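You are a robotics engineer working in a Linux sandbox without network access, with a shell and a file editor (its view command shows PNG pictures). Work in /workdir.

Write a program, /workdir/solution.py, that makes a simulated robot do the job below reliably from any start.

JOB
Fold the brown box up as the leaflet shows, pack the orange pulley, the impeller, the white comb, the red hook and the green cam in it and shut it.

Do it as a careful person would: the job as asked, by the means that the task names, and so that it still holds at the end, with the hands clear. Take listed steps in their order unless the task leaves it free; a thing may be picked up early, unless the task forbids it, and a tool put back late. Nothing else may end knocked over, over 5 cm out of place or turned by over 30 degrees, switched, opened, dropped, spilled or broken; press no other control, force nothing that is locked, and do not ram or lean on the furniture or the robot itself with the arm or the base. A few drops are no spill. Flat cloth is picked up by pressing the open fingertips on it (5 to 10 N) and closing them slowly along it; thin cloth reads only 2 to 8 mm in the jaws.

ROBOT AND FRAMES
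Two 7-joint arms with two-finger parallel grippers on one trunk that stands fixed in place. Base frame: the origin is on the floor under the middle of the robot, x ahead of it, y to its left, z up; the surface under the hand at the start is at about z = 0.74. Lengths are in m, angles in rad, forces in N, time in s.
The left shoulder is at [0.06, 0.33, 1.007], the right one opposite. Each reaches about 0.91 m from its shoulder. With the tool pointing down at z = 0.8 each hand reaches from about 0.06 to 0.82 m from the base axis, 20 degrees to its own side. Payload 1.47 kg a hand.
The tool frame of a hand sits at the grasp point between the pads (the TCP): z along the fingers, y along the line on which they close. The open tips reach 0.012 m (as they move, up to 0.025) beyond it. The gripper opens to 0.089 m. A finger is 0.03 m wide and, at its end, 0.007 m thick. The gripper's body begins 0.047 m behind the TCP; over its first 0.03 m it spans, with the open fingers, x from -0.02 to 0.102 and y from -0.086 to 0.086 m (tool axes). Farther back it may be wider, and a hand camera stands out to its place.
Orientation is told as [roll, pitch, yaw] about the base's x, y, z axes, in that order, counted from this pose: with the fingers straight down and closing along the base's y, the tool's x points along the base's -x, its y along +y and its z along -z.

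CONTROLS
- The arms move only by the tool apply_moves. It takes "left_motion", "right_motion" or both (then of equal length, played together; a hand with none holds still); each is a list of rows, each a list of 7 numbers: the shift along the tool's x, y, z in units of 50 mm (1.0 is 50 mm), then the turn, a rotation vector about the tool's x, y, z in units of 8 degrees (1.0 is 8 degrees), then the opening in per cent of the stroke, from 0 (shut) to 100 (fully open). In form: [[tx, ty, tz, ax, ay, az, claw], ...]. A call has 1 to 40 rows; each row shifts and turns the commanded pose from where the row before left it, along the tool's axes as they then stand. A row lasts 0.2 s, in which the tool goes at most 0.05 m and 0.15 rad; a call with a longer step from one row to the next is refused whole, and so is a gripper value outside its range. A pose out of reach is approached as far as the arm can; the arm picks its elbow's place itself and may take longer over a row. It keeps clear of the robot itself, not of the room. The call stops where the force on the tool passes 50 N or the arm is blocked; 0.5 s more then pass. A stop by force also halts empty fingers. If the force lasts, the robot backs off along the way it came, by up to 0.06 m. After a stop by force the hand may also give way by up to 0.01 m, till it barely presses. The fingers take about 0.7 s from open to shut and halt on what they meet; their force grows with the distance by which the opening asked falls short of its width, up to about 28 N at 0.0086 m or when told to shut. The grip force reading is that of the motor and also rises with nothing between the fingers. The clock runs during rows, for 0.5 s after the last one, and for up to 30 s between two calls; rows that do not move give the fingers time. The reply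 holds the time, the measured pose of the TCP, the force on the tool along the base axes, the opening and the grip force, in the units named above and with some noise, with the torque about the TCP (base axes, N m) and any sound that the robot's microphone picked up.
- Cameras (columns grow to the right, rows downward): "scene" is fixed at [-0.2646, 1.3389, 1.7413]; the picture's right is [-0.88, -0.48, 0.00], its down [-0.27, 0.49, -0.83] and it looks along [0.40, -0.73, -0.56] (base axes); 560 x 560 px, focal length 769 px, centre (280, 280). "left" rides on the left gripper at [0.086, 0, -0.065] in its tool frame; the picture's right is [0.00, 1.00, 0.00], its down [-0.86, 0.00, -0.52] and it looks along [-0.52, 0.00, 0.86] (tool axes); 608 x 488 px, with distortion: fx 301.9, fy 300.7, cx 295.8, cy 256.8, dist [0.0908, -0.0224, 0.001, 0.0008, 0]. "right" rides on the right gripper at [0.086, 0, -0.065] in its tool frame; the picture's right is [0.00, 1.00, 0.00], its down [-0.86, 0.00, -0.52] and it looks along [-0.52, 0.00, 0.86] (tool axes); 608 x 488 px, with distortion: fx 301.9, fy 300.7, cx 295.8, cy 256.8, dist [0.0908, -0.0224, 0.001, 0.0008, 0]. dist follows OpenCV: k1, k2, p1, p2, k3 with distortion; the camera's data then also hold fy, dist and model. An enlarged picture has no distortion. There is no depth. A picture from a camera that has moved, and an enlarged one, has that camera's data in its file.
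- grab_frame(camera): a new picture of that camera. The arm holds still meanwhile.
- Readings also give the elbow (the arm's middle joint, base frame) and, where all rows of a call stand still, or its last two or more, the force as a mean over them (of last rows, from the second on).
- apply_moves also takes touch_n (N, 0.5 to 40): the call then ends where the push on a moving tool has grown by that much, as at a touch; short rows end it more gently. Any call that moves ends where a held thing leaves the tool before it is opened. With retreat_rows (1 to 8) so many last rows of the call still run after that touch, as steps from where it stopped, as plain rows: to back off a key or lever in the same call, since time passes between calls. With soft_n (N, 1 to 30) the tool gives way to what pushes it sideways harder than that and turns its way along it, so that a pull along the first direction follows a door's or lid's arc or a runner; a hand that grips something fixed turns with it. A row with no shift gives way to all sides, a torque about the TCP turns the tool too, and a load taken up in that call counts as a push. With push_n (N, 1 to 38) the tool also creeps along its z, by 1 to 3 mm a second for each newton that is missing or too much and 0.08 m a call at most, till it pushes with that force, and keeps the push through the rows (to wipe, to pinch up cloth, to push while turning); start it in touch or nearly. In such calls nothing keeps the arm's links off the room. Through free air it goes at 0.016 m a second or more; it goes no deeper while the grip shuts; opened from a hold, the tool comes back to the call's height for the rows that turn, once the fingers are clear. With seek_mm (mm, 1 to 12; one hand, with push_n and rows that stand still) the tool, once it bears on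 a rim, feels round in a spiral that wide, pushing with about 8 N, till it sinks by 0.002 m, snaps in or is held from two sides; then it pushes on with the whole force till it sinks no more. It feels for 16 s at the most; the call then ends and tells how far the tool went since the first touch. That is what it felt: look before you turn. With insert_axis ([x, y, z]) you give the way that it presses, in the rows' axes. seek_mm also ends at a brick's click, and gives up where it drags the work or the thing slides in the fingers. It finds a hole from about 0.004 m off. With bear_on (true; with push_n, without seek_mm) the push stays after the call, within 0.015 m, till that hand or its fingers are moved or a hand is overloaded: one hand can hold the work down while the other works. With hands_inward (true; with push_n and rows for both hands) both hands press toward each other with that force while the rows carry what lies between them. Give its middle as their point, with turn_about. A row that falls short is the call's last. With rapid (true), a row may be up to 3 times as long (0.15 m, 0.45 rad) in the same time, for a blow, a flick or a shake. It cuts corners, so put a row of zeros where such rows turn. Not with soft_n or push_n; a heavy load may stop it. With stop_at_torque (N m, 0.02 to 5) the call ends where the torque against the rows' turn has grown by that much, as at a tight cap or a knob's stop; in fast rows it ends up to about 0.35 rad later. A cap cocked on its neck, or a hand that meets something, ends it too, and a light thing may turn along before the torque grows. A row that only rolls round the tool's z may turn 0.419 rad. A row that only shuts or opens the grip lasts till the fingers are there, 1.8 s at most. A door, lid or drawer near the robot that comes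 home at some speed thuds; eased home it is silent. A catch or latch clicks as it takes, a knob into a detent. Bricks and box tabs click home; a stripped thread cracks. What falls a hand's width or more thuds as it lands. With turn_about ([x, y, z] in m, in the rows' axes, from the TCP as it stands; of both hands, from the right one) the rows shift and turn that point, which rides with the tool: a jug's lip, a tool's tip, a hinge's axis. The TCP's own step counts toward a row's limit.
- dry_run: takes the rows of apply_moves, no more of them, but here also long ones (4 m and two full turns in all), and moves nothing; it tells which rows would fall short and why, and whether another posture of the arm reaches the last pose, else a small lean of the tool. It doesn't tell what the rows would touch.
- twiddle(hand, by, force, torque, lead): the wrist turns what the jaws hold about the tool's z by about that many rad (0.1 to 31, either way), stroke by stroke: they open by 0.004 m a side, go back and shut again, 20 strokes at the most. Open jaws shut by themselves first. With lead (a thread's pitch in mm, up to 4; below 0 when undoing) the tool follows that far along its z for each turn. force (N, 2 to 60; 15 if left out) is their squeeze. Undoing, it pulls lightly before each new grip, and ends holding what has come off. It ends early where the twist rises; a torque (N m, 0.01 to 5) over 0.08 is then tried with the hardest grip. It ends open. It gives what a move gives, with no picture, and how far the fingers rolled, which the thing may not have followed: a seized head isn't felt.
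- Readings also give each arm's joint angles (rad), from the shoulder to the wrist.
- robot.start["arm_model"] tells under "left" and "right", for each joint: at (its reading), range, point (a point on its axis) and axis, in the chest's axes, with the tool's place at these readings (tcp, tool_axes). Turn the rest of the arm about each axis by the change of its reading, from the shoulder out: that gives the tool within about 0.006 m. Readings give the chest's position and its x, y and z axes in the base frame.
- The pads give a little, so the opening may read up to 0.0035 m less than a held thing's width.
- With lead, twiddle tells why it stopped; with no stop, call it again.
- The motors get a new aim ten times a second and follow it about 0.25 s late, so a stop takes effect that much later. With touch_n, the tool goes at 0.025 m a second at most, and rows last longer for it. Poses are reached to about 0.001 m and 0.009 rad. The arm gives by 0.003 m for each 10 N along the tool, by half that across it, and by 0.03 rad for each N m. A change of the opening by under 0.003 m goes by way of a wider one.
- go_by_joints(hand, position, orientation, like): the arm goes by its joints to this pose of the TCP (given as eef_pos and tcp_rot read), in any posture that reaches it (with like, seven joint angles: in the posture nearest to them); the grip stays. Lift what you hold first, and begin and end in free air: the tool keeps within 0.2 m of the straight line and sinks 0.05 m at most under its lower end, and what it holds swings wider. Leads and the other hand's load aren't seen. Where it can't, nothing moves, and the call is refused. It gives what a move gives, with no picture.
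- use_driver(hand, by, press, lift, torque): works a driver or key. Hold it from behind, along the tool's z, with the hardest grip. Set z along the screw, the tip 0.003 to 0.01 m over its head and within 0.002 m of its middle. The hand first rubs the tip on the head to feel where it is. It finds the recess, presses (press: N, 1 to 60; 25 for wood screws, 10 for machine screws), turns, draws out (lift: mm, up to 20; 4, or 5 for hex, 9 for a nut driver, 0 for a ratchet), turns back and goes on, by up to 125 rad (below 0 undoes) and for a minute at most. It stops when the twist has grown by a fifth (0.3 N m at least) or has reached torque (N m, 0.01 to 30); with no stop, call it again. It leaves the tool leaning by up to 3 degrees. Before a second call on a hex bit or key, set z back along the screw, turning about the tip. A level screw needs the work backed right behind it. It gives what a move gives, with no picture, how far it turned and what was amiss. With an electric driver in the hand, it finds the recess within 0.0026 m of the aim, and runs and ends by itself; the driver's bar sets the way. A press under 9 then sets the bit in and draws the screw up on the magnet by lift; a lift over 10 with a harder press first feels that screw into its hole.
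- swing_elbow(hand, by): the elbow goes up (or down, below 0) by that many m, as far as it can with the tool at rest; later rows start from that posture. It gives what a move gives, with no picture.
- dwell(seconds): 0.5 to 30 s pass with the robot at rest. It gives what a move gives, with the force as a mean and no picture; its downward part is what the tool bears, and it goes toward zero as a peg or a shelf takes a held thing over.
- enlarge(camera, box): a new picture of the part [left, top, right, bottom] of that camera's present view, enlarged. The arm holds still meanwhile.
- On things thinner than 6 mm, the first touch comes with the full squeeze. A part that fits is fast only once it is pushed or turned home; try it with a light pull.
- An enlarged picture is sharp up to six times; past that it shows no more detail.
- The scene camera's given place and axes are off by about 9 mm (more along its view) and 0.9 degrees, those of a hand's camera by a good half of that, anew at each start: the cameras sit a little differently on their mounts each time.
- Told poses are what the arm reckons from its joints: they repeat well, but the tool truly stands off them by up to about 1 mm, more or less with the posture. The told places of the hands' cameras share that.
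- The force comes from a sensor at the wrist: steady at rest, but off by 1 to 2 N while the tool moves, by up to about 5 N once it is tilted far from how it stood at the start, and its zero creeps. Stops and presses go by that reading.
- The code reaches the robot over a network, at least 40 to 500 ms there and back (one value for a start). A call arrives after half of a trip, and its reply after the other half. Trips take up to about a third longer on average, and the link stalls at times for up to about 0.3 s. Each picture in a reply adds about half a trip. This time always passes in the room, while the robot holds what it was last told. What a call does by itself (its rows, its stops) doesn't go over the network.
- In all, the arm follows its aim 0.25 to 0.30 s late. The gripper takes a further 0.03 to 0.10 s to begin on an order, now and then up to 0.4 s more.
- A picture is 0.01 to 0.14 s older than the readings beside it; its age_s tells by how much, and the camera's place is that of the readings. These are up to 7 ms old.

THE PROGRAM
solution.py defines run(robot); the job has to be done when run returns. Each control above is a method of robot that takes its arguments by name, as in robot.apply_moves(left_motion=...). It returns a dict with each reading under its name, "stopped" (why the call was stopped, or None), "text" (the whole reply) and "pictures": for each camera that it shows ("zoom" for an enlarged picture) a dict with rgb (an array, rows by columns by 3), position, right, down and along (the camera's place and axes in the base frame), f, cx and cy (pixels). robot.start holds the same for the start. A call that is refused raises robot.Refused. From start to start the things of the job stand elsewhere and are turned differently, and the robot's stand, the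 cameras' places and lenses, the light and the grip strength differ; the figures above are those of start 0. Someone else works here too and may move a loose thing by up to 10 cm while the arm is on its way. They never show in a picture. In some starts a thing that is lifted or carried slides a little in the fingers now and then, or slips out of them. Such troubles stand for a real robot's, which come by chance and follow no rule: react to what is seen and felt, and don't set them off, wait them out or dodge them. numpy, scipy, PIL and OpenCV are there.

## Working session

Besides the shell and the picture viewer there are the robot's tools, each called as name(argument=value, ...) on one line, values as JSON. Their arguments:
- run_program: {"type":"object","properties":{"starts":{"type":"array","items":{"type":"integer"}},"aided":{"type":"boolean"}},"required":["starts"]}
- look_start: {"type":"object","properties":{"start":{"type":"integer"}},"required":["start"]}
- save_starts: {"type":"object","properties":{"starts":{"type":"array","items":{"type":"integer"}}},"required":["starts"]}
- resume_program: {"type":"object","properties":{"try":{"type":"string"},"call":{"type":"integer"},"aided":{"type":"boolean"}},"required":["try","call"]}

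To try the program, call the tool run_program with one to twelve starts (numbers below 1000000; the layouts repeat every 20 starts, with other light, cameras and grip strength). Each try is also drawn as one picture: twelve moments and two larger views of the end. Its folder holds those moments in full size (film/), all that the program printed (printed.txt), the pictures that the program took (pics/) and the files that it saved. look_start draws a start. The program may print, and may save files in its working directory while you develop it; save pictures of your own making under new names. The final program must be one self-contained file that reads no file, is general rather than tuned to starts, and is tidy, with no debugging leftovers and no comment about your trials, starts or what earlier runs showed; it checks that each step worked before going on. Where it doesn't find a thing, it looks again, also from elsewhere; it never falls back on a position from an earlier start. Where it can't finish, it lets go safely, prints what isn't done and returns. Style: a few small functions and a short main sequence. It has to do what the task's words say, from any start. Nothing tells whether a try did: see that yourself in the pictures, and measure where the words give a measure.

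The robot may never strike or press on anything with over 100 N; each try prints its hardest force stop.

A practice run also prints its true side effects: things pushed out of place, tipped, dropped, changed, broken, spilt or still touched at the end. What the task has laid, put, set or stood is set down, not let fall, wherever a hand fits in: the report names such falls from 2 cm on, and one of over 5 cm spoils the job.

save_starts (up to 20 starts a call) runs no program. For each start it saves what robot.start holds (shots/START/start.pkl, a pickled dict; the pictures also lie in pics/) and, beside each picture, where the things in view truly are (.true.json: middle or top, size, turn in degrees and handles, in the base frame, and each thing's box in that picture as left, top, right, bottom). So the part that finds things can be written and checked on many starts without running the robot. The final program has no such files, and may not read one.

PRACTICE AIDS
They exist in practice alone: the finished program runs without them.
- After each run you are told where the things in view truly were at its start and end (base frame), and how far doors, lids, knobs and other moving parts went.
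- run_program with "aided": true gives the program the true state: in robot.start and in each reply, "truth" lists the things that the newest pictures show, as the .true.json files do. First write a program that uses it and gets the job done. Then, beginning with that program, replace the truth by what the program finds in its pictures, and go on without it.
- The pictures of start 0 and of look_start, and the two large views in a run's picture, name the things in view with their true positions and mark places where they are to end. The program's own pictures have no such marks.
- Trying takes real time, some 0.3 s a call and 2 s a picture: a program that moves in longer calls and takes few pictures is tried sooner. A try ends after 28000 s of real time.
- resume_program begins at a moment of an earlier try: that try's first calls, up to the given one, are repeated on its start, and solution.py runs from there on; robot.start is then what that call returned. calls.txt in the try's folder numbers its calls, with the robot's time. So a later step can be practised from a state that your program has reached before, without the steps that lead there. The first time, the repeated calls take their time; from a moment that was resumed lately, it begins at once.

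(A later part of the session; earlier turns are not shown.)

```bash
cd /workdir && for s in 402 404 406 407 409 410 412 413 414 416 418 420; do echo "== $s"; cat runs/101_start$s/printed.txt; ls runs/101_start$s/pics/*.png | sed 's/.*\///' | tr '\n' ' '; echo; done; cat mont.py
```

```text
== 402
The box is folded, packed and shut.
000_left.png 000_right.png 000_scene.png 003_right.png 005_left.png 008_left.png 010_left.png 013_right.png 016_right.png 039_left.png 063_left.png 087_left.png 110_left.png 130_left.png 174_left.png 185_left.png 203_left.png 222_left.png 240_left.png 259_left.png 268_left.png 275_right.png 290_left.png 297_right.png 312_left.png 319_right.png 334_left.png 341_right.png 356_left.png 362_right.png 378_left.png 383_left.png 402_left.png 
== 404
Snag: a move was cut short
The box is folded, packed and shut.
000_left.png 000_right.png 000_scene.png 003_right.png 005_left.png 008_left.png 011_left.png 013_right.png 016_right.png 039_left.png 062_left.png 086_left.png 109_left.png 131_left.png 174_left.png 185_left.png 204_left.png 223_left.png 244_left.png 264_left.png 284_left.png 302_left.png 311_left.png 318_left.png 330_left.png 337_right.png 352_left.png 358_right.png 374_left.png 380_right.png 396_left.png 402_right.png 417_left.png 423_left.png 429_right.png 444_left.png 450_left.png 468_left.png 
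== 406
The box is folded, packed and shut.
000_left.png 000_right.png 000_scene.png 003_right.png 006_left.png 009_left.png 011_left.png 014_right.png 017_right.png 044_left.png 067_left.png 088_left.png 111_left.png 133_left.png 176_left.png 187_left.png 207_left.png 226_left.png 245_left.png 263_left.png 273_left.png 279_right.png 295_left.png 301_right.png 317_left.png 323_right.png 339_left.png 345_right.png 361_left.png 367_right.png 383_left.png 388_left.png 407_left.png 
== 407
Snag: the orange pulley isn't gripped
Snag: a move was cut short
The box is folded, packed and shut.
000_left.png 000_right.png 000_scene.png 003_right.png 006_left.png 009_left.png 011_left.png 014_right.png 017_right.png 044_left.png 067_left.png 090_left.png 113_left.png 135_left.png 178_left.png 189_left.png 208_left.png 227_left.png 245_left.png 265_left.png 274_left.png 281_right.png 297_left.png 303_right.png 318_left.png 325_right.png 336_left.png 343_right.png 358_left.png 365_right.png 377_left.png 382_left.png 389_right.png 395_right.png 410_left.png 417_right.png 432_left.png 437_left.png 456_left.png 
== 409
Snag: a move was cut short
The box is folded, packed and shut.
000_left.png 000_right.png 000_scene.png 003_right.png 005_left.png 008_left.png 011_left.png 014_right.png 017_right.png 040_left.png 063_left.png 086_left.png 107_left.png 129_left.png 151_left.png 194_left.png 205_left.png 223_left.png 242_left.png 262_left.png 280_left.png 290_left.png 296_right.png 312_left.png 318_right.png 334_left.png 340_right.png 356_left.png 362_left.png 377_left.png 384_right.png 399_left.png 404_left.png 424_left.png 
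== 410
The box is folded, packed and shut.
000_left.png 000_right.png 000_scene.png 003_right.png 005_left.png 008_left.png 010_left.png 013_right.png 016_right.png 037_left.png 061_left.png 084_left.png 107_left.png 129_left.png 171_left.png 182_left.png 201_left.png 220_left.png 239_left.png 258_left.png 267_left.png 274_right.png 290_left.png 296_right.png 312_left.png 318_right.png 334_left.png 340_right.png 356_left.png 362_right.png 378_left.png 383_left.png 402_left.png 
== 412
The box is folded, packed and shut.
000_left.png 000_right.png 000_scene.png 003_right.png 005_left.png 008_left.png 011_left.png 013_right.png 016_right.png 039_left.png 062_left.png 086_left.png 108_left.png 130_left.png 173_left.png 184_left.png 203_left.png 222_left.png 242_left.png 260_left.png 270_left.png 276_right.png 292_left.png 298_right.png 314_left.png 320_right.png 336_left.png 342_right.png 358_left.png 364_right.png 380_left.png 385_left.png 404_left.png 
== 413
The box is folded, packed and shut.
000_left.png 000_right.png 000_scene.png 003_right.png 005_left.png 008_left.png 010_left.png 013_right.png 016_right.png 039_left.png 062_left.png 083_left.png 104_left.png 127_left.png 149_left.png 192_left.png 202_left.png 221_left.png 240_left.png 258_left.png 278_left.png 288_left.png 294_right.png 309_left.png 316_left.png 331_left.png 338_right.png 353_left.png 359_right.png 375_left.png 381_right.png 397_left.png 402_left.png 420_left.png 
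== 414
Snag: a move was cut short
The box is folded, packed and shut.
000_left.png 000_right.png 000_scene.png 003_right.png 005_left.png 008_left.png 010_left.png 013_right.png 015_right.png 041_left.png 064_left.png 085_left.png 108_left.png 130_left.png 174_left.png 185_left.png 204_left.png 223_left.png 241_left.png 260_left.png 269_left.png 276_right.png 291_left.png 297_right.png 313_left.png 319_right.png 335_left.png 341_right.png 357_left.png 363_right.png 379_left.png 384_left.png 402_left.png 
== 416
The box is folded, packed and shut.
000_left.png 000_right.png 000_scene.png 003_right.png 005_left.png 008_left.png 010_left.png 013_right.png 015_right.png 040_left.png 063_left.png 086_left.png 110_left.png 131_left.png 175_left.png 186_left.png 204_left.png 223_left.png 242_left.png 260_left.png 279_left.png 297_left.png 315_left.png 334_left.png 352_left.png 361_left.png 368_right.png 383_left.png 390_right.png 405_left.png 411_right.png 427_left.png 433_left.png 448_left.png 455_right.png 470_left.png 475_left.png 494_left.png 
== 418
Snag: the orange pulley isn't gripped
The box is folded, packed and shut.
000_left.png 000_right.png 000_scene.png 003_right.png 006_left.png 009_left.png 011_left.png 014_right.png 017_right.png 040_left.png 065_left.png 087_left.png 110_left.png 132_left.png 175_left.png 186_left.png 205_left.png 224_left.png 243_left.png 261_left.png 271_left.png 277_right.png 293_left.png 299_right.png 315_left.png 321_right.png 333_left.png 339_left.png 350_left.png 356_left.png 372_left.png 378_right.png 394_left.png 399_left.png 405_right.png 411_right.png 427_left.png 432_left.png 451_left.png 
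== 420
Snag: a move was cut short
Snag: a move was cut short
The box is folded, packed and shut.
000_left.png 000_right.png 000_scene.png 003_right.png 006_left.png 009_left.png 011_left.png 014_right.png 017_right.png 043_left.png 067_left.png 089_left.png 112_left.png 134_left.png 175_left.png 195_left.png 206_left.png 224_left.png 243_left.png 262_left.png 280_left.png 290_left.png 296_right.png 312_left.png 318_right.png 332_left.png 338_right.png 354_left.png 360_right.png 376_left.png 382_right.png 398_left.png 403_left.png 409_right.png 415_right.png 431_left.png 436_left.png 455_left.png 
import sys,glob
from PIL import Image, ImageDraw
import os
# usage: mont.py out cols size files...
out,cols,size=sys.argv[1],int(sys.argv[2]),int(sys.argv[3]); fs=sys.argv[4:]
ims=[Image.open(f).convert('RGB') for f in fs]
ims=[im.resize((size,int(size*im.height/im.width)),Image.LANCZOS) for im in ims]
h=max(i.height for i in ims); rows=-(-len(ims)//cols)
W=Image.new('RGB',(cols*size,rows*h))
for i,im in enumerate(ims):
    ImageDraw.Draw(im).text((3,3),os.path.basename(fs[i]),fill=(255,255,0)); W.paste(im,((i%cols)*size,(i//cols)*h))
W.save(out)
```

```bash
cd /workdir && A=""; B=""; C=""; for s in 402 404 406 407 409 410 412 413 414 416 418 420; do l=($(ls runs/101_start$s/pics/*_left.png)); n=${#l[@]}; A="$A ${l[$((n-2))]}"; B="$B ${l[$((n-1))]}"; done; python3 mont.py /tmp/cont.png 4 480 $A; python3 mont.py /tmp/lids.png 4 480 $B; ls runs/101_start420/film
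```

```text
00_0s.png
01_41s.png
02_84s.png
03_111s.png
04_161s.png
05_241s.png
06_352s.png
07_487s.png
08_673s.png
09_787s.png
10_922s.png
11_1061s.png
```

View /tmp/cont.png

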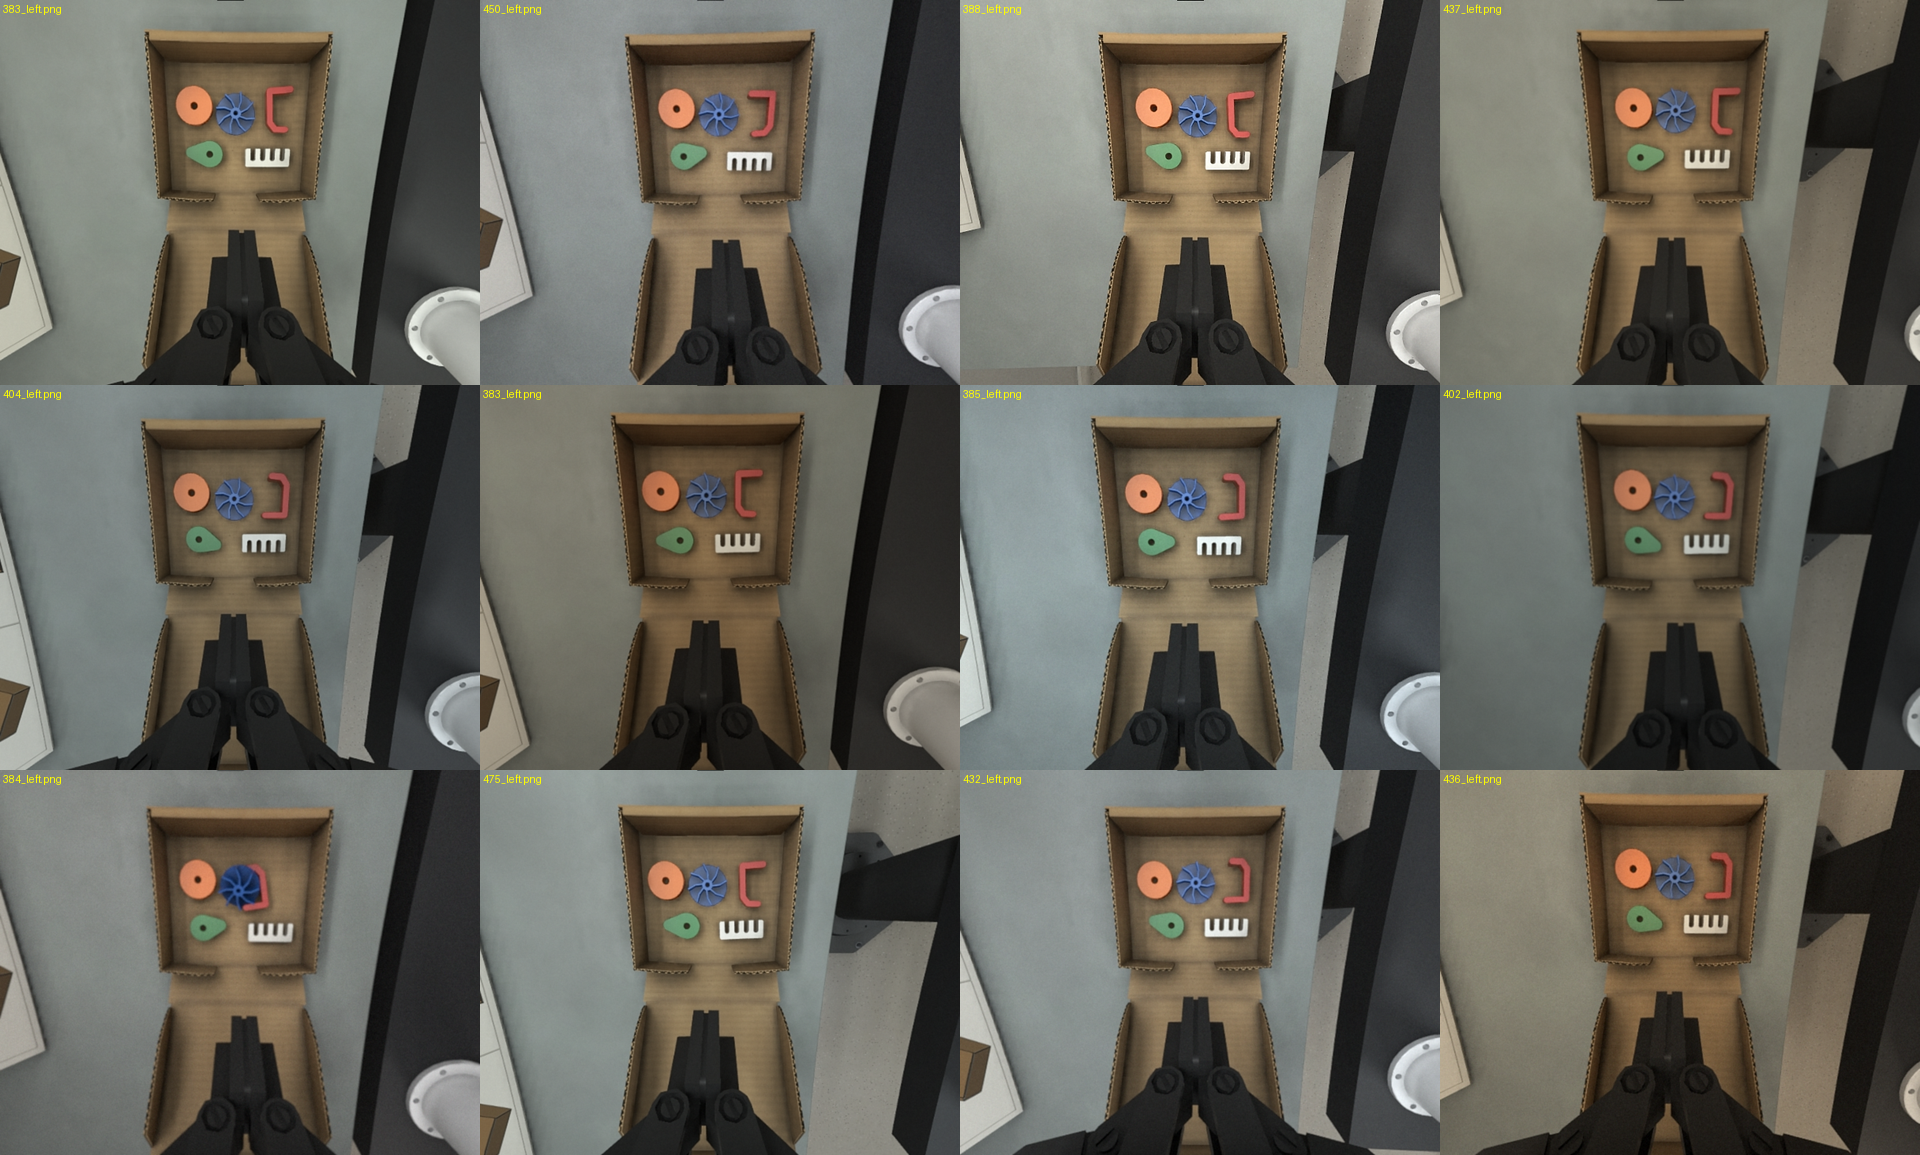

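View /tmp/lids.png

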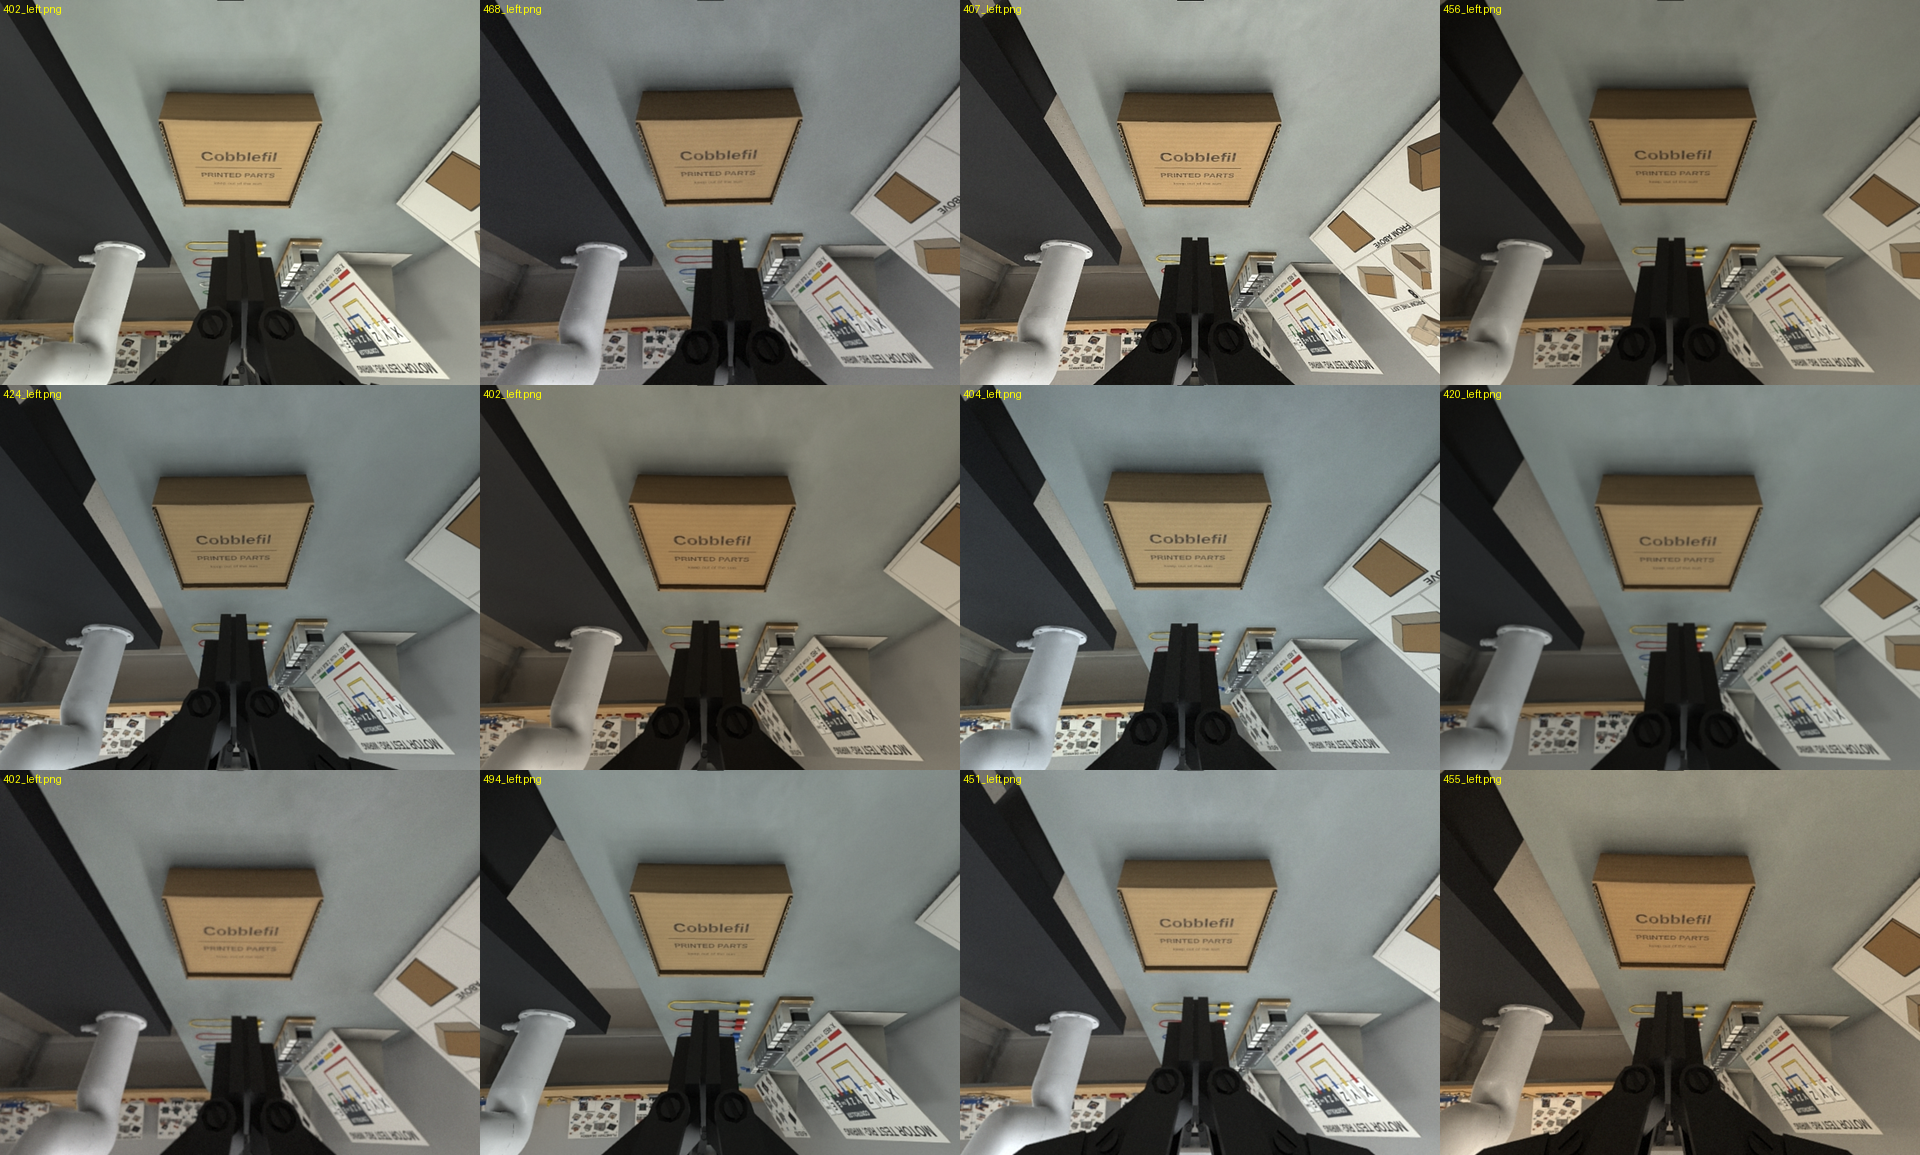

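```bash
cd /workdir && cat sol.sh; head -5 runs/101_start409/calls.txt; for s in 404 407 409 414 420; do echo "== $s"; grep -n -i -E "stop|left the|force|reach" runs/101_start$s/calls.txt | cut -c1-200 | head -20; done; sed -n 120,135p runs/101_start409/calls.txt | cut -c1-200
```

```text
#!/bin/bash
printf 'import sys; sys.path.insert(0,"/workdir")\nfrom exp import *\ndef run(robot): %s\n' "$1" > /workdir/solution.py
1 1.4 s apply_moves
2 3.0 s go_by_joints
3 3.3 s grab_frame
4 4.8 s go_by_joints
5 5.2 s grab_frame
== 404
== 407
== 409
== 414
== 420
120 364.9 s go_by_joints
121 368.2 s apply_moves
122 370.9 s apply_moves
123 372.2 s apply_moves
124 375.0 s apply_moves
125 377.9 s apply_moves
126 379.7 s apply_moves
127 388.6 s apply_moves
128 390.0 s apply_moves
129 392.2 s apply_moves
130 396.6 s apply_moves
131 398.9 s apply_moves
132 401.3 s apply_moves
133 403.3 s apply_moves
134 405.5 s apply_moves
135 407.0 s apply_moves
```

```bash
cd /workdir && paste <(sed -n 17,152p runs/101_start409/calls.txt | awk '{printf "%s %5.1f %s\n",$1,$2-p,$4; p=$2}') <(sed -n 16,151p runs/101_start410/calls.txt | awk '{printf "%s %5.1f %s\n",$1,$2-p,$4; p=$2}') | column -t
```

```text
bash: column: command not found
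```

```bash
cd /workdir && paste <(sed -n 134,196p runs/101_start420/calls.txt | awk '{printf "%s %5.1f %s\n",$1,$2-p,$4; p=$2}') <(sed -n 129,191p runs/101_start410/calls.txt | awk '{printf "%s %5.1f %s\n",$1,$2-p,$4; p=$2}') | column -t
```

```text
bash: column: command not found
```

```bash
cd /workdir && cat > seq.py <<'E'
import sys
def seq(d,a,b):
    L=[l.split() for l in open(f'runs/{d}/calls.txt')]
    out=[];p=0
    for l in L:
        n,t=int(l[0]),float(l[1]); k=l[3]
        if a<=n<=b:
            out.append(f"{n}:{ {'apply_moves':'','go_by_joints':'J','grab_frame':'PIC'}.get(k,k)}{t-p:.1f}"+("\n" if k=='grab_frame' else ""))
        p=t
    print(d); print(' '+' '.join(out))
seq(sys.argv[1],int(sys.argv[2]),int(sys.argv[3]))
E
python3 seq.py 101_start409 17 194; python3 seq.py 101_start410 17 171; python3 seq.py 101_start420 134 195;  python3 seq.py 101_start420 296 403; python3 seq.py 101_start404 311 450; python3 seq.py 101_start407 318 437; python3 seq.py 101_start414 269 313
```

```text
101_start409
 17:2.7 18:2.0 19:1.2 20:2.7 21:2.2 22:1.3 23:7.8 24:3.8 25:3.8 26:1.3 27:J2.8 28:J1.8 29:1.8 30:PIC0.3
 31:1.9 32:J2.9 33:J1.5 34:2.6 35:2.1 36:1.2 37:2.7 38:2.2 39:1.5 40:8.8 41:6.4 42:1.9 43:1.8 44:J2.8 45:J1.5 46:1.9 47:PIC0.3
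 48:1.4 49:J2.7 50:J4.4 51:3.4 52:2.2 53:1.5 54:3.7 55:3.2 56:8.9 57:6.4 58:2.2 59:2.6 60:1.4 61:J3.0 62:J2.5 63:1.8 64:PIC0.3
 65:2.4 66:J2.7 67:J1.3 68:3.0 69:2.4 70:1.3 71:3.8 72:2.9 73:8.8 74:6.0 75:2.1 76:2.4 77:1.5 78:J3.1 79:J2.4 80:2.0 81:PIC0.3
 82:2.4 83:J4.4 84:J6.6 85:2.9 86:2.9 87:1.8 88:8.9 89:7.2 90:3.3 91:8.8 92:7.6 93:3.4 94:2.5 95:1.6 96:J5.0 97:J1.6 98:2.0 99:PIC0.3
 100:1.7 101:J4.3 102:J1.6 103:3.2 104:2.8 105:1.2 106:8.9 107:7.6 108:3.4 109:9.4 110:7.7 111:3.2 112:2.2 113:2.3 114:J4.9 115:J1.6 116:1.9 117:PIC0.3
 118:2.4 119:J4.3 120:J1.6 121:3.3 122:2.7 123:1.3 124:2.8 125:2.9 126:1.8 127:8.9 128:1.4 129:2.2 130:4.4 131:2.3 132:2.4 133:2.0 134:2.2 135:1.5 136:1.4 137:1.6 138:2.2 139:1.4 140:1.5 141:1.4 142:2.2 143:1.7 144:1.3 145:1.8 146:1.4 147:2.1 148:2.0 149:3.0 150:1.1 151:2.2 152:1.4 153:J4.9 154:J1.8 155:1.8 156:PIC0.4
 157:1.8 158:J1.5 159:J1.1 160:3.6 161:3.7 162:1.4 163:J1.6 164:J2.1 165:2.0 166:PIC0.3
 167:2.2 168:J2.7 169:J2.7 170:2.9 171:2.2 172:1.3 173:3.0 174:2.9 175:8.8 176:2.1 177:4.1 178:2.2 179:1.5 180:J2.8 181:J1.2 182:2.0 183:PIC0.3
 184:1.5 185:J2.4 186:J6.2 187:3.2 188:2.3 189:1.4 190:3.6 191:3.5 192:8.8 193:5.1 194:2.2
101_start410
 17:2.5 18:1.9 19:1.1 20:2.4 21:2.1 22:1.3 23:4.6 24:1.7 25:1.8 26:J2.6 27:J1.6 28:1.8 29:PIC0.1
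 30:1.2 31:J2.5 32:J4.1 33:3.3 34:2.1 35:1.0 36:3.5 37:3.1 38:8.7 39:6.2 40:1.9 41:2.1 42:1.2 43:J2.8 44:J1.4 45:1.9 46:PIC0.1
 47:1.4 48:J2.4 49:J1.1 50:2.9 51:2.3 52:1.2 53:3.7 54:2.9 55:1.1 56:8.6 57:5.9 58:1.9 59:2.3 60:1.2 61:J3.1 62:J1.8 63:1.7 64:PIC0.2
 65:1.3 66:J4.2 67:J6.3 68:2.7 69:2.8 70:1.0 71:9.2 72:7.1 73:3.8 74:9.5 75:7.4 76:3.1 77:2.8 78:1.5 79:J4.7 80:J1.4 81:1.7 82:PIC0.2
 83:1.4 84:J4.1 85:J1.4 86:3.1 87:2.1 88:1.0 89:8.7 90:7.5 91:3.0 92:8.9 93:7.4 94:3.1 95:2.1 96:1.4 97:J4.7 98:J1.5 99:1.7 100:PIC0.1
 101:1.4 102:J4.2 103:J1.4 104:3.0 105:2.1 106:2.7 107:2.5 108:1.6 109:8.7 110:1.3 111:2.0 112:4.2 113:2.1 114:2.3 115:1.9 116:2.0 117:1.3 118:1.2 119:1.5 120:1.5 121:1.2 122:1.3 123:1.3 124:1.5 125:1.0 126:1.7 127:1.6 128:1.3 129:2.0 130:1.8 131:2.9 132:1.0 133:2.4 134:1.3 135:J4.7 136:J1.6 137:1.6 138:PIC0.2
 139:1.6 140:J1.4 141:J0.8 142:3.5 143:3.5 144:1.2 145:J1.3 146:J2.0 147:1.7 148:PIC0.2
 149:1.9 150:J2.5 151:J2.6 152:2.7 153:2.0 154:1.1 155:2.9 156:2.6 157:8.7 158:1.9 159:3.9 160:2.1 161:1.2 162:J2.8 163:J0.9 164:1.7 165:PIC0.1
 166:1.3 167:J2.2 168:J6.0 169:3.0 170:2.3 171:1.1
101_start420
 134:1.5 135:J4.8 136:J1.5 137:2.0 138:PIC0.3
 139:2.8 140:J4.6 141:J1.1 142:3.3 143:2.4 144:1.9 145:3.3 146:1.9 147:2.1 148:2.1 149:3.2 150:1.3 151:2.9 152:1.5 153:J4.9 154:J1.7 155:1.9 156:PIC0.4
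 157:1.9 158:J1.9 159:J1.2 160:3.7 161:3.7 162:1.6 163:J1.5 164:J2.2 165:2.2 166:PIC0.3
 167:2.4 168:J2.7 169:J2.9 170:2.9 171:2.4 172:1.3 173:3.2 174:2.9 175:8.9 176:2.2 177:4.1 178:2.4 179:1.6 180:J2.8 181:J1.5 182:2.1 183:PIC0.4
 184:1.6 185:J2.7 186:J6.2 187:3.4 188:2.3 189:1.5 190:3.8 191:3.5 192:8.9 193:5.2 194:2.1 195:2.5
101_start420
 296:2.5 297:2.4 298:1.7 299:1.9 300:2.4 301:J1.1 302:J2.1 303:2.0 304:PIC0.3
 305:2.9 306:J1.7 307:J1.3 308:1.8 309:J6.8 310:PIC0.3
 311:J5.8 312:2.0 313:1.9 314:1.5 315:2.1 316:J3.1 317:2.5 318:2.4 319:1.5 320:1.9 321:1.6 322:J1.2 323:J2.0 324:2.1 325:PIC0.4
 326:2.6 327:J2.3 328:J1.3 329:1.7 330:J4.4 331:PIC0.4
 332:J2.0 333:2.0 334:1.9 335:2.1 336:2.2 337:J2.1 338:2.6 339:2.3 340:1.5 341:1.9 342:2.4 343:J1.2 344:J2.2 345:1.9 346:PIC0.4
 347:2.6 348:J2.3 349:J1.2 350:2.7 351:PIC0.4
 352:2.5 353:J2.4 354:J1.2 355:1.7 356:J6.9 357:PIC0.4
 358:2.1 359:J1.1 360:J2.2 361:1.7 362:J6.6 363:PIC0.4
 364:J1.9 365:2.0 366:1.9 367:1.5 368:2.2 369:J2.5 370:3.4 371:2.3 372:1.6 373:1.9 374:1.6 375:J2.0 376:J2.2 377:1.9 378:PIC0.4
 379:2.5 380:J1.7 381:J1.1 382:2.0 383:PIC0.4
 384:2.6 385:J2.8 386:J6.5 387:3.3 388:4.3 389:2.2 390:4.7 391:1.7 392:1.5 393:4.2 394:4.1 395:4.5 396:3.9 397:1.3 398:J3.2 399:J1.8 400:1.7 401:PIC0.4

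101_start404
 311:PIC0.3
 312:J1.8 313:1.7 314:1.9 315:1.8 316:1.9 317:J2.2 318:2.3 319:2.0 320:1.4 321:1.7 322:1.4 323:J1.0 324:J1.9 325:1.7 326:PIC0.3
 327:2.5 328:J1.4 329:J1.1 330:1.5 331:J2.1 332:PIC0.2
 333:J2.2 334:1.7 335:1.8 336:1.9 337:2.0 338:J1.9 339:2.4 340:2.2 341:1.4 342:1.7 343:1.4 344:J1.0 345:J2.1 346:1.8 347:PIC0.2
 348:2.5 349:J1.6 350:J1.0 351:1.5 352:J1.9 353:PIC0.3
 354:J1.6 355:1.8 356:1.7 357:1.9 358:2.0 359:J1.5 360:2.5 361:2.2 362:1.3 363:1.8 364:1.3 365:J1.1 366:J1.7 367:1.7 368:PIC0.3
 369:2.3 370:J1.4 371:J1.0 372:1.8 373:PIC0.2
 374:2.4 375:J1.4 376:J1.0 377:1.6 378:J6.4 379:PIC0.2
 380:J1.8 381:1.8 382:1.7 383:1.9 384:1.9 385:J6.2 386:2.4 387:2.3 388:1.3 389:1.9 390:1.5 391:J1.0 392:J1.4 393:1.8 394:PIC0.2
 395:2.6 396:J1.6 397:J1.0 398:1.8 399:PIC0.3
 400:2.4 401:J2.4 402:J6.2 403:3.1 404:4.2 405:1.9 406:4.6 407:1.4 408:1.4 409:3.7 410:4.0 411:4.4 412:3.6 413:1.2 414:J2.1 415:J1.4 416:1.6 417:PIC0.2

101_start407
 318:1.9 319:1.9 320:2.1 321:3.0 322:4.1 323:3.9 324:1.1 325:J2.4 326:J2.1 327:1.9 328:PIC0.4
 329:2.6 330:J2.4 331:J1.1 332:2.8 333:PIC0.3
 334:2.7 335:J1.5 336:J1.2 337:1.7 338:J1.6 339:PIC0.3
 340:2.1 341:J1.1 342:J2.2 343:2.6 344:J1.6 345:PIC0.4
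 346:J2.2 347:1.9 348:1.9 349:1.6 350:2.2 351:J2.1 352:2.6 353:2.3 354:1.5 355:2.0 356:1.5 357:J1.2 358:J2.1 359:1.9 360:PIC0.4
 361:2.6 362:J2.3 363:J1.2 364:1.7 365:J2.6 366:PIC0.3
 367:J1.9 368:1.9 369:1.9 370:2.1 371:2.1 372:J1.7 373:2.6 374:2.3 375:1.6 376:2.0 377:2.4 378:J1.2 379:J2.1 380:2.8 381:PIC0.3
 382:3.4 383:J1.5 384:J1.1 385:2.0 386:PIC0.3
 387:2.7 388:J2.6 389:J6.4 390:3.4 391:4.3 392:2.1 393:4.9 394:1.5 395:1.5 396:4.0 397:4.1 398:4.5 399:3.7 400:1.3 401:J2.4 402:J1.8 403:1.7 404:PIC0.3

101_start414
 269:PIC0.1
 270:2.0 271:J1.5 272:J0.9 273:1.5 274:J6.6 275:PIC0.1
 276:J7.2 277:1.6 278:1.6 279:1.9 280:1.8 281:J1.7 282:2.2 283:2.2 284:1.2 285:1.7 286:1.2 287:J1.0 288:J1.7 289:1.7 290:PIC0.1
 291:1.9 292:J2.1 293:J1.0 294:1.4 295:J5.8 296:PIC0.2
 297:J2.0 298:1.6 299:1.8 300:1.3 301:1.8 302:J6.2 303:2.2 304:2.1 305:1.3 306:1.7 307:2.0 308:J1.0 309:J1.8 310:1.6 311:PIC0.1
 312:1.9 313:J1.5
```

```bash
cd /workdir && python3 seq.py 101_start414 215 340; python3 seq.py 101_start420 95 156; python3 seq.py 101_start420 235 305; python3 seq.py 101_start404 255 312; python3 seq.py 101_start407 222 330; python3 seq.py 101_start416 150 320
```

```text
101_start414
 215:1.3 216:J4.7 217:J1.4 218:1.7 219:PIC0.1
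 220:1.5 221:J2.6 222:J6.4 223:4.7 224:1.5 225:J2.2 226:J1.8 227:1.7 228:PIC0.1
 229:2.2 230:J1.3 231:J0.9 232:1.5 233:J2.0 234:PIC0.1
 235:J1.5 236:1.6 237:1.7 238:1.8 239:1.8 240:J6.7 241:2.3 242:3.7 243:3.7 244:0.8 245:J1.3 246:J1.4 247:1.7 248:PIC0.1
 249:2.2 250:J1.4 251:J0.9 252:1.5 253:J6.5 254:PIC0.1
 255:J1.3 256:1.7 257:1.7 258:1.2 259:1.9 260:J6.0 261:2.3 262:2.1 263:1.2 264:1.7 265:1.2 266:J1.0 267:J1.9 268:1.6 269:PIC0.1
 270:2.0 271:J1.5 272:J0.9 273:1.5 274:J6.6 275:PIC0.1
 276:J7.2 277:1.6 278:1.6 279:1.9 280:1.8 281:J1.7 282:2.2 283:2.2 284:1.2 285:1.7 286:1.2 287:J1.0 288:J1.7 289:1.7 290:PIC0.1
 291:1.9 292:J2.1 293:J1.0 294:1.4 295:J5.8 296:PIC0.2
 297:J2.0 298:1.6 299:1.8 300:1.3 301:1.8 302:J6.2 303:2.2 304:2.1 305:1.3 306:1.7 307:2.0 308:J1.0 309:J1.8 310:1.6 311:PIC0.1
 312:1.9 313:J1.5 314:J0.9 315:1.5 316:J2.1 317:PIC0.1
 318:J1.4 319:1.7 320:1.6 321:1.8 322:1.9 323:J1.9 324:2.3 325:1.4 326:1.2 327:1.7 328:1.0 329:J1.0 330:J1.5 331:1.7 332:PIC0.1
 333:2.1 334:J1.4 335:J0.9 336:1.7 337:PIC0.1
 338:2.2 339:J2.3 340:J6.1
101_start420
 95:3.3 96:2.3 97:2.4 98:J4.9 99:J2.7 100:2.0 101:PIC0.4
 102:2.6 103:J4.5 104:J1.3 105:3.4 106:2.8 107:1.4 108:2.9 109:3.1 110:2.0 111:8.9 112:1.5 113:3.4 114:4.5 115:2.3 116:2.5 117:2.1 118:2.4 119:1.5 120:1.5 121:1.7 122:1.8 123:1.5 124:1.6 125:2.1 126:2.3 127:1.9 128:1.9 129:1.9 130:1.5 131:2.0 132:3.9 133:3.9 134:1.5 135:J4.8 136:J1.5 137:2.0 138:PIC0.3
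 139:2.8 140:J4.6 141:J1.1 142:3.3 143:2.4 144:1.9 145:3.3 146:1.9 147:2.1 148:2.1 149:3.2 150:1.3 151:2.9 152:1.5 153:J4.9 154:J1.7 155:1.9 156:PIC0.4

101_start420
 235:1.6 236:J3.1 237:J6.6 238:4.9 239:1.8 240:J2.6 241:J1.4 242:2.0 243:PIC0.3
 244:1.7 245:J2.4 246:J1.3 247:1.7 248:J1.8 249:PIC0.4
 250:J1.8 251:1.9 252:1.9 253:2.1 254:2.2 255:J6.7 256:2.5 257:2.3 258:2.0 259:1.9 260:2.3 261:J1.2 262:J2.2 263:1.9 264:PIC0.4
 265:2.2 266:J1.6 267:J1.2 268:1.7 269:J7.0 270:PIC0.4
 271:J1.9 272:1.9 273:2.0 274:1.5 275:2.1 276:J4.0 277:4.0 278:3.9 279:1.1 280:J1.6 281:J1.4 282:1.9 283:PIC0.4
 284:2.5 285:J2.4 286:J1.2 287:1.8 288:J4.0 289:PIC0.4
 290:J1.8 291:2.0 292:1.9 293:2.1 294:2.1 295:J1.8 296:2.5 297:2.4 298:1.7 299:1.9 300:2.4 301:J1.1 302:J2.1 303:2.0 304:PIC0.3
 305:2.9
101_start404
 255:J2.3 256:1.8 257:PIC0.2
 258:2.1 259:J2.8 260:J6.5 261:4.7 262:1.7 263:J2.4 264:J1.3 265:1.8 266:PIC0.2
 267:1.4 268:J2.3 269:J1.2 270:1.6 271:J2.1 272:PIC0.2
 273:J1.7 274:1.7 275:1.8 276:1.8 277:2.4 278:3.7 279:3.8 280:1.0 281:J2.0 282:J2.2 283:1.8 284:PIC0.3
 285:3.1 286:J1.4 287:J1.0 288:1.5 289:J4.6 290:PIC0.2
 291:J1.7 292:1.8 293:1.8 294:1.3 295:2.0 296:J2.4 297:2.3 298:2.0 299:1.3 300:1.8 301:1.4 302:J1.1 303:J1.9 304:1.8 305:PIC0.3
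 306:2.5 307:J1.5 308:J1.0 309:1.7 310:J1.4 311:PIC0.3
 312:J1.8
101_start407
 222:1.6 223:J2.9 224:J6.6 225:4.9 226:1.7 227:J2.6 228:J2.2 229:2.0 230:PIC0.4
 231:2.5 232:J2.3 233:J1.2 234:1.9 235:J6.4 236:PIC0.3
 237:J2.0 238:1.9 239:1.9 240:2.1 241:2.1 242:J1.6 243:2.5 244:1.9 245:1.5 246:1.9 247:2.3 248:J1.2 249:J2.3 250:1.9 251:PIC0.3
 252:2.4 253:J1.7 254:J1.2 255:1.7 256:J2.0 257:PIC0.4
 258:J1.7 259:1.9 260:1.9 261:1.5 262:2.2 263:J2.6 264:3.3 265:2.3 266:1.6 267:1.9 268:1.5 269:J1.2 270:J2.2 271:1.9 272:PIC0.4
 273:2.6 274:J2.3 275:J1.2 276:1.8 277:J1.5 278:PIC0.3
 279:J2.0 280:1.9 281:2.0 282:1.5 283:4.0 284:4.0 285:2.1 286:J1.5 287:J2.4 288:1.9 289:PIC0.4
 290:3.5 291:J1.7 292:J1.1 293:2.2 294:J2.1 295:PIC0.3
 296:J2.4 297:1.9 298:1.9 299:1.6 300:2.1 301:J2.4 302:3.4 303:2.3 304:1.5 305:1.9 306:1.5 307:J1.2 308:J2.3 309:2.0 310:PIC0.4
 311:2.7 312:J2.3 313:J1.2 314:1.7 315:J2.4 316:PIC0.4
 317:J1.9 318:1.9 319:1.9 320:2.1 321:3.0 322:4.1 323:3.9 324:1.1 325:J2.4 326:J2.1 327:1.9 328:PIC0.4
 329:2.6 330:J2.4
101_start416
 150:1.7 151:PIC0.1
 152:1.2 153:J2.5 154:J2.7 155:2.6 156:2.1 157:1.1 158:2.8 159:2.7 160:8.7 161:1.9 162:3.9 163:2.0 164:1.3 165:J2.5 166:J1.2 167:2.5 168:PIC0.1
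 169:2.1 170:J2.4 171:J5.9 172:3.0 173:2.3 174:1.5 175:3.4 176:3.3 177:8.7 178:4.8 179:2.0 180:2.3 181:1.3 182:J2.9 183:J1.7 184:1.7 185:PIC0.1
 186:1.2 187:J2.5 188:J1.6 189:3.1 190:2.3 191:1.2 192:3.5 193:3.2 194:8.9 195:4.9 196:1.8 197:2.3 198:1.4 199:J2.7 200:J1.8 201:1.7 202:PIC0.1
 203:1.3 204:J2.5 205:J1.7 206:3.0 207:2.3 208:1.2 209:3.5 210:3.2 211:8.7 212:4.8 213:1.9 214:2.2 215:1.6 216:J2.7 217:J1.7 218:2.4 219:PIC0.2
 220:2.0 221:J2.4 222:J1.7 223:3.1 224:2.2 225:1.3 226:3.5 227:3.3 228:8.7 229:4.8 230:1.9 231:2.2 232:2.1 233:J2.6 234:J1.8 235:1.6 236:PIC0.1
 237:2.0 238:J3.3 239:J1.6 240:3.0 241:2.3 242:1.3 243:3.5 244:3.3 245:8.6 246:4.9 247:1.9 248:2.4 249:1.4 250:J2.7 251:J1.7 252:2.5 253:PIC0.1
 254:1.9 255:J2.5 256:J1.6 257:3.1 258:2.3 259:1.2 260:3.5 261:3.3 262:8.7 263:4.8 264:1.9 265:2.3 266:1.4 267:J2.7 268:J1.8 269:1.8 270:PIC0.2
 271:1.2 272:J2.5 273:J1.6 274:3.2 275:2.5 276:1.4 277:3.5 278:2.5 279:1.1 280:8.7 281:4.4 282:1.9 283:2.6 284:1.4 285:J3.5 286:J1.6 287:1.7 288:PIC0.1
 289:1.2 290:J4.2 291:J1.5 292:2.8 293:2.5 294:1.2 295:2.9 296:2.9 297:8.8 298:3.6 299:1.6 300:2.7 301:1.3 302:J4.8 303:J1.4 304:1.7 305:PIC0.2
 306:1.3 307:J2.6 308:J6.3 309:4.7 310:1.4 311:J2.4 312:J1.2 313:1.7 314:PIC0.1
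 315:1.3 316:J1.5 317:J1.1 318:1.5 319:J1.8 320:PIC0.2
```

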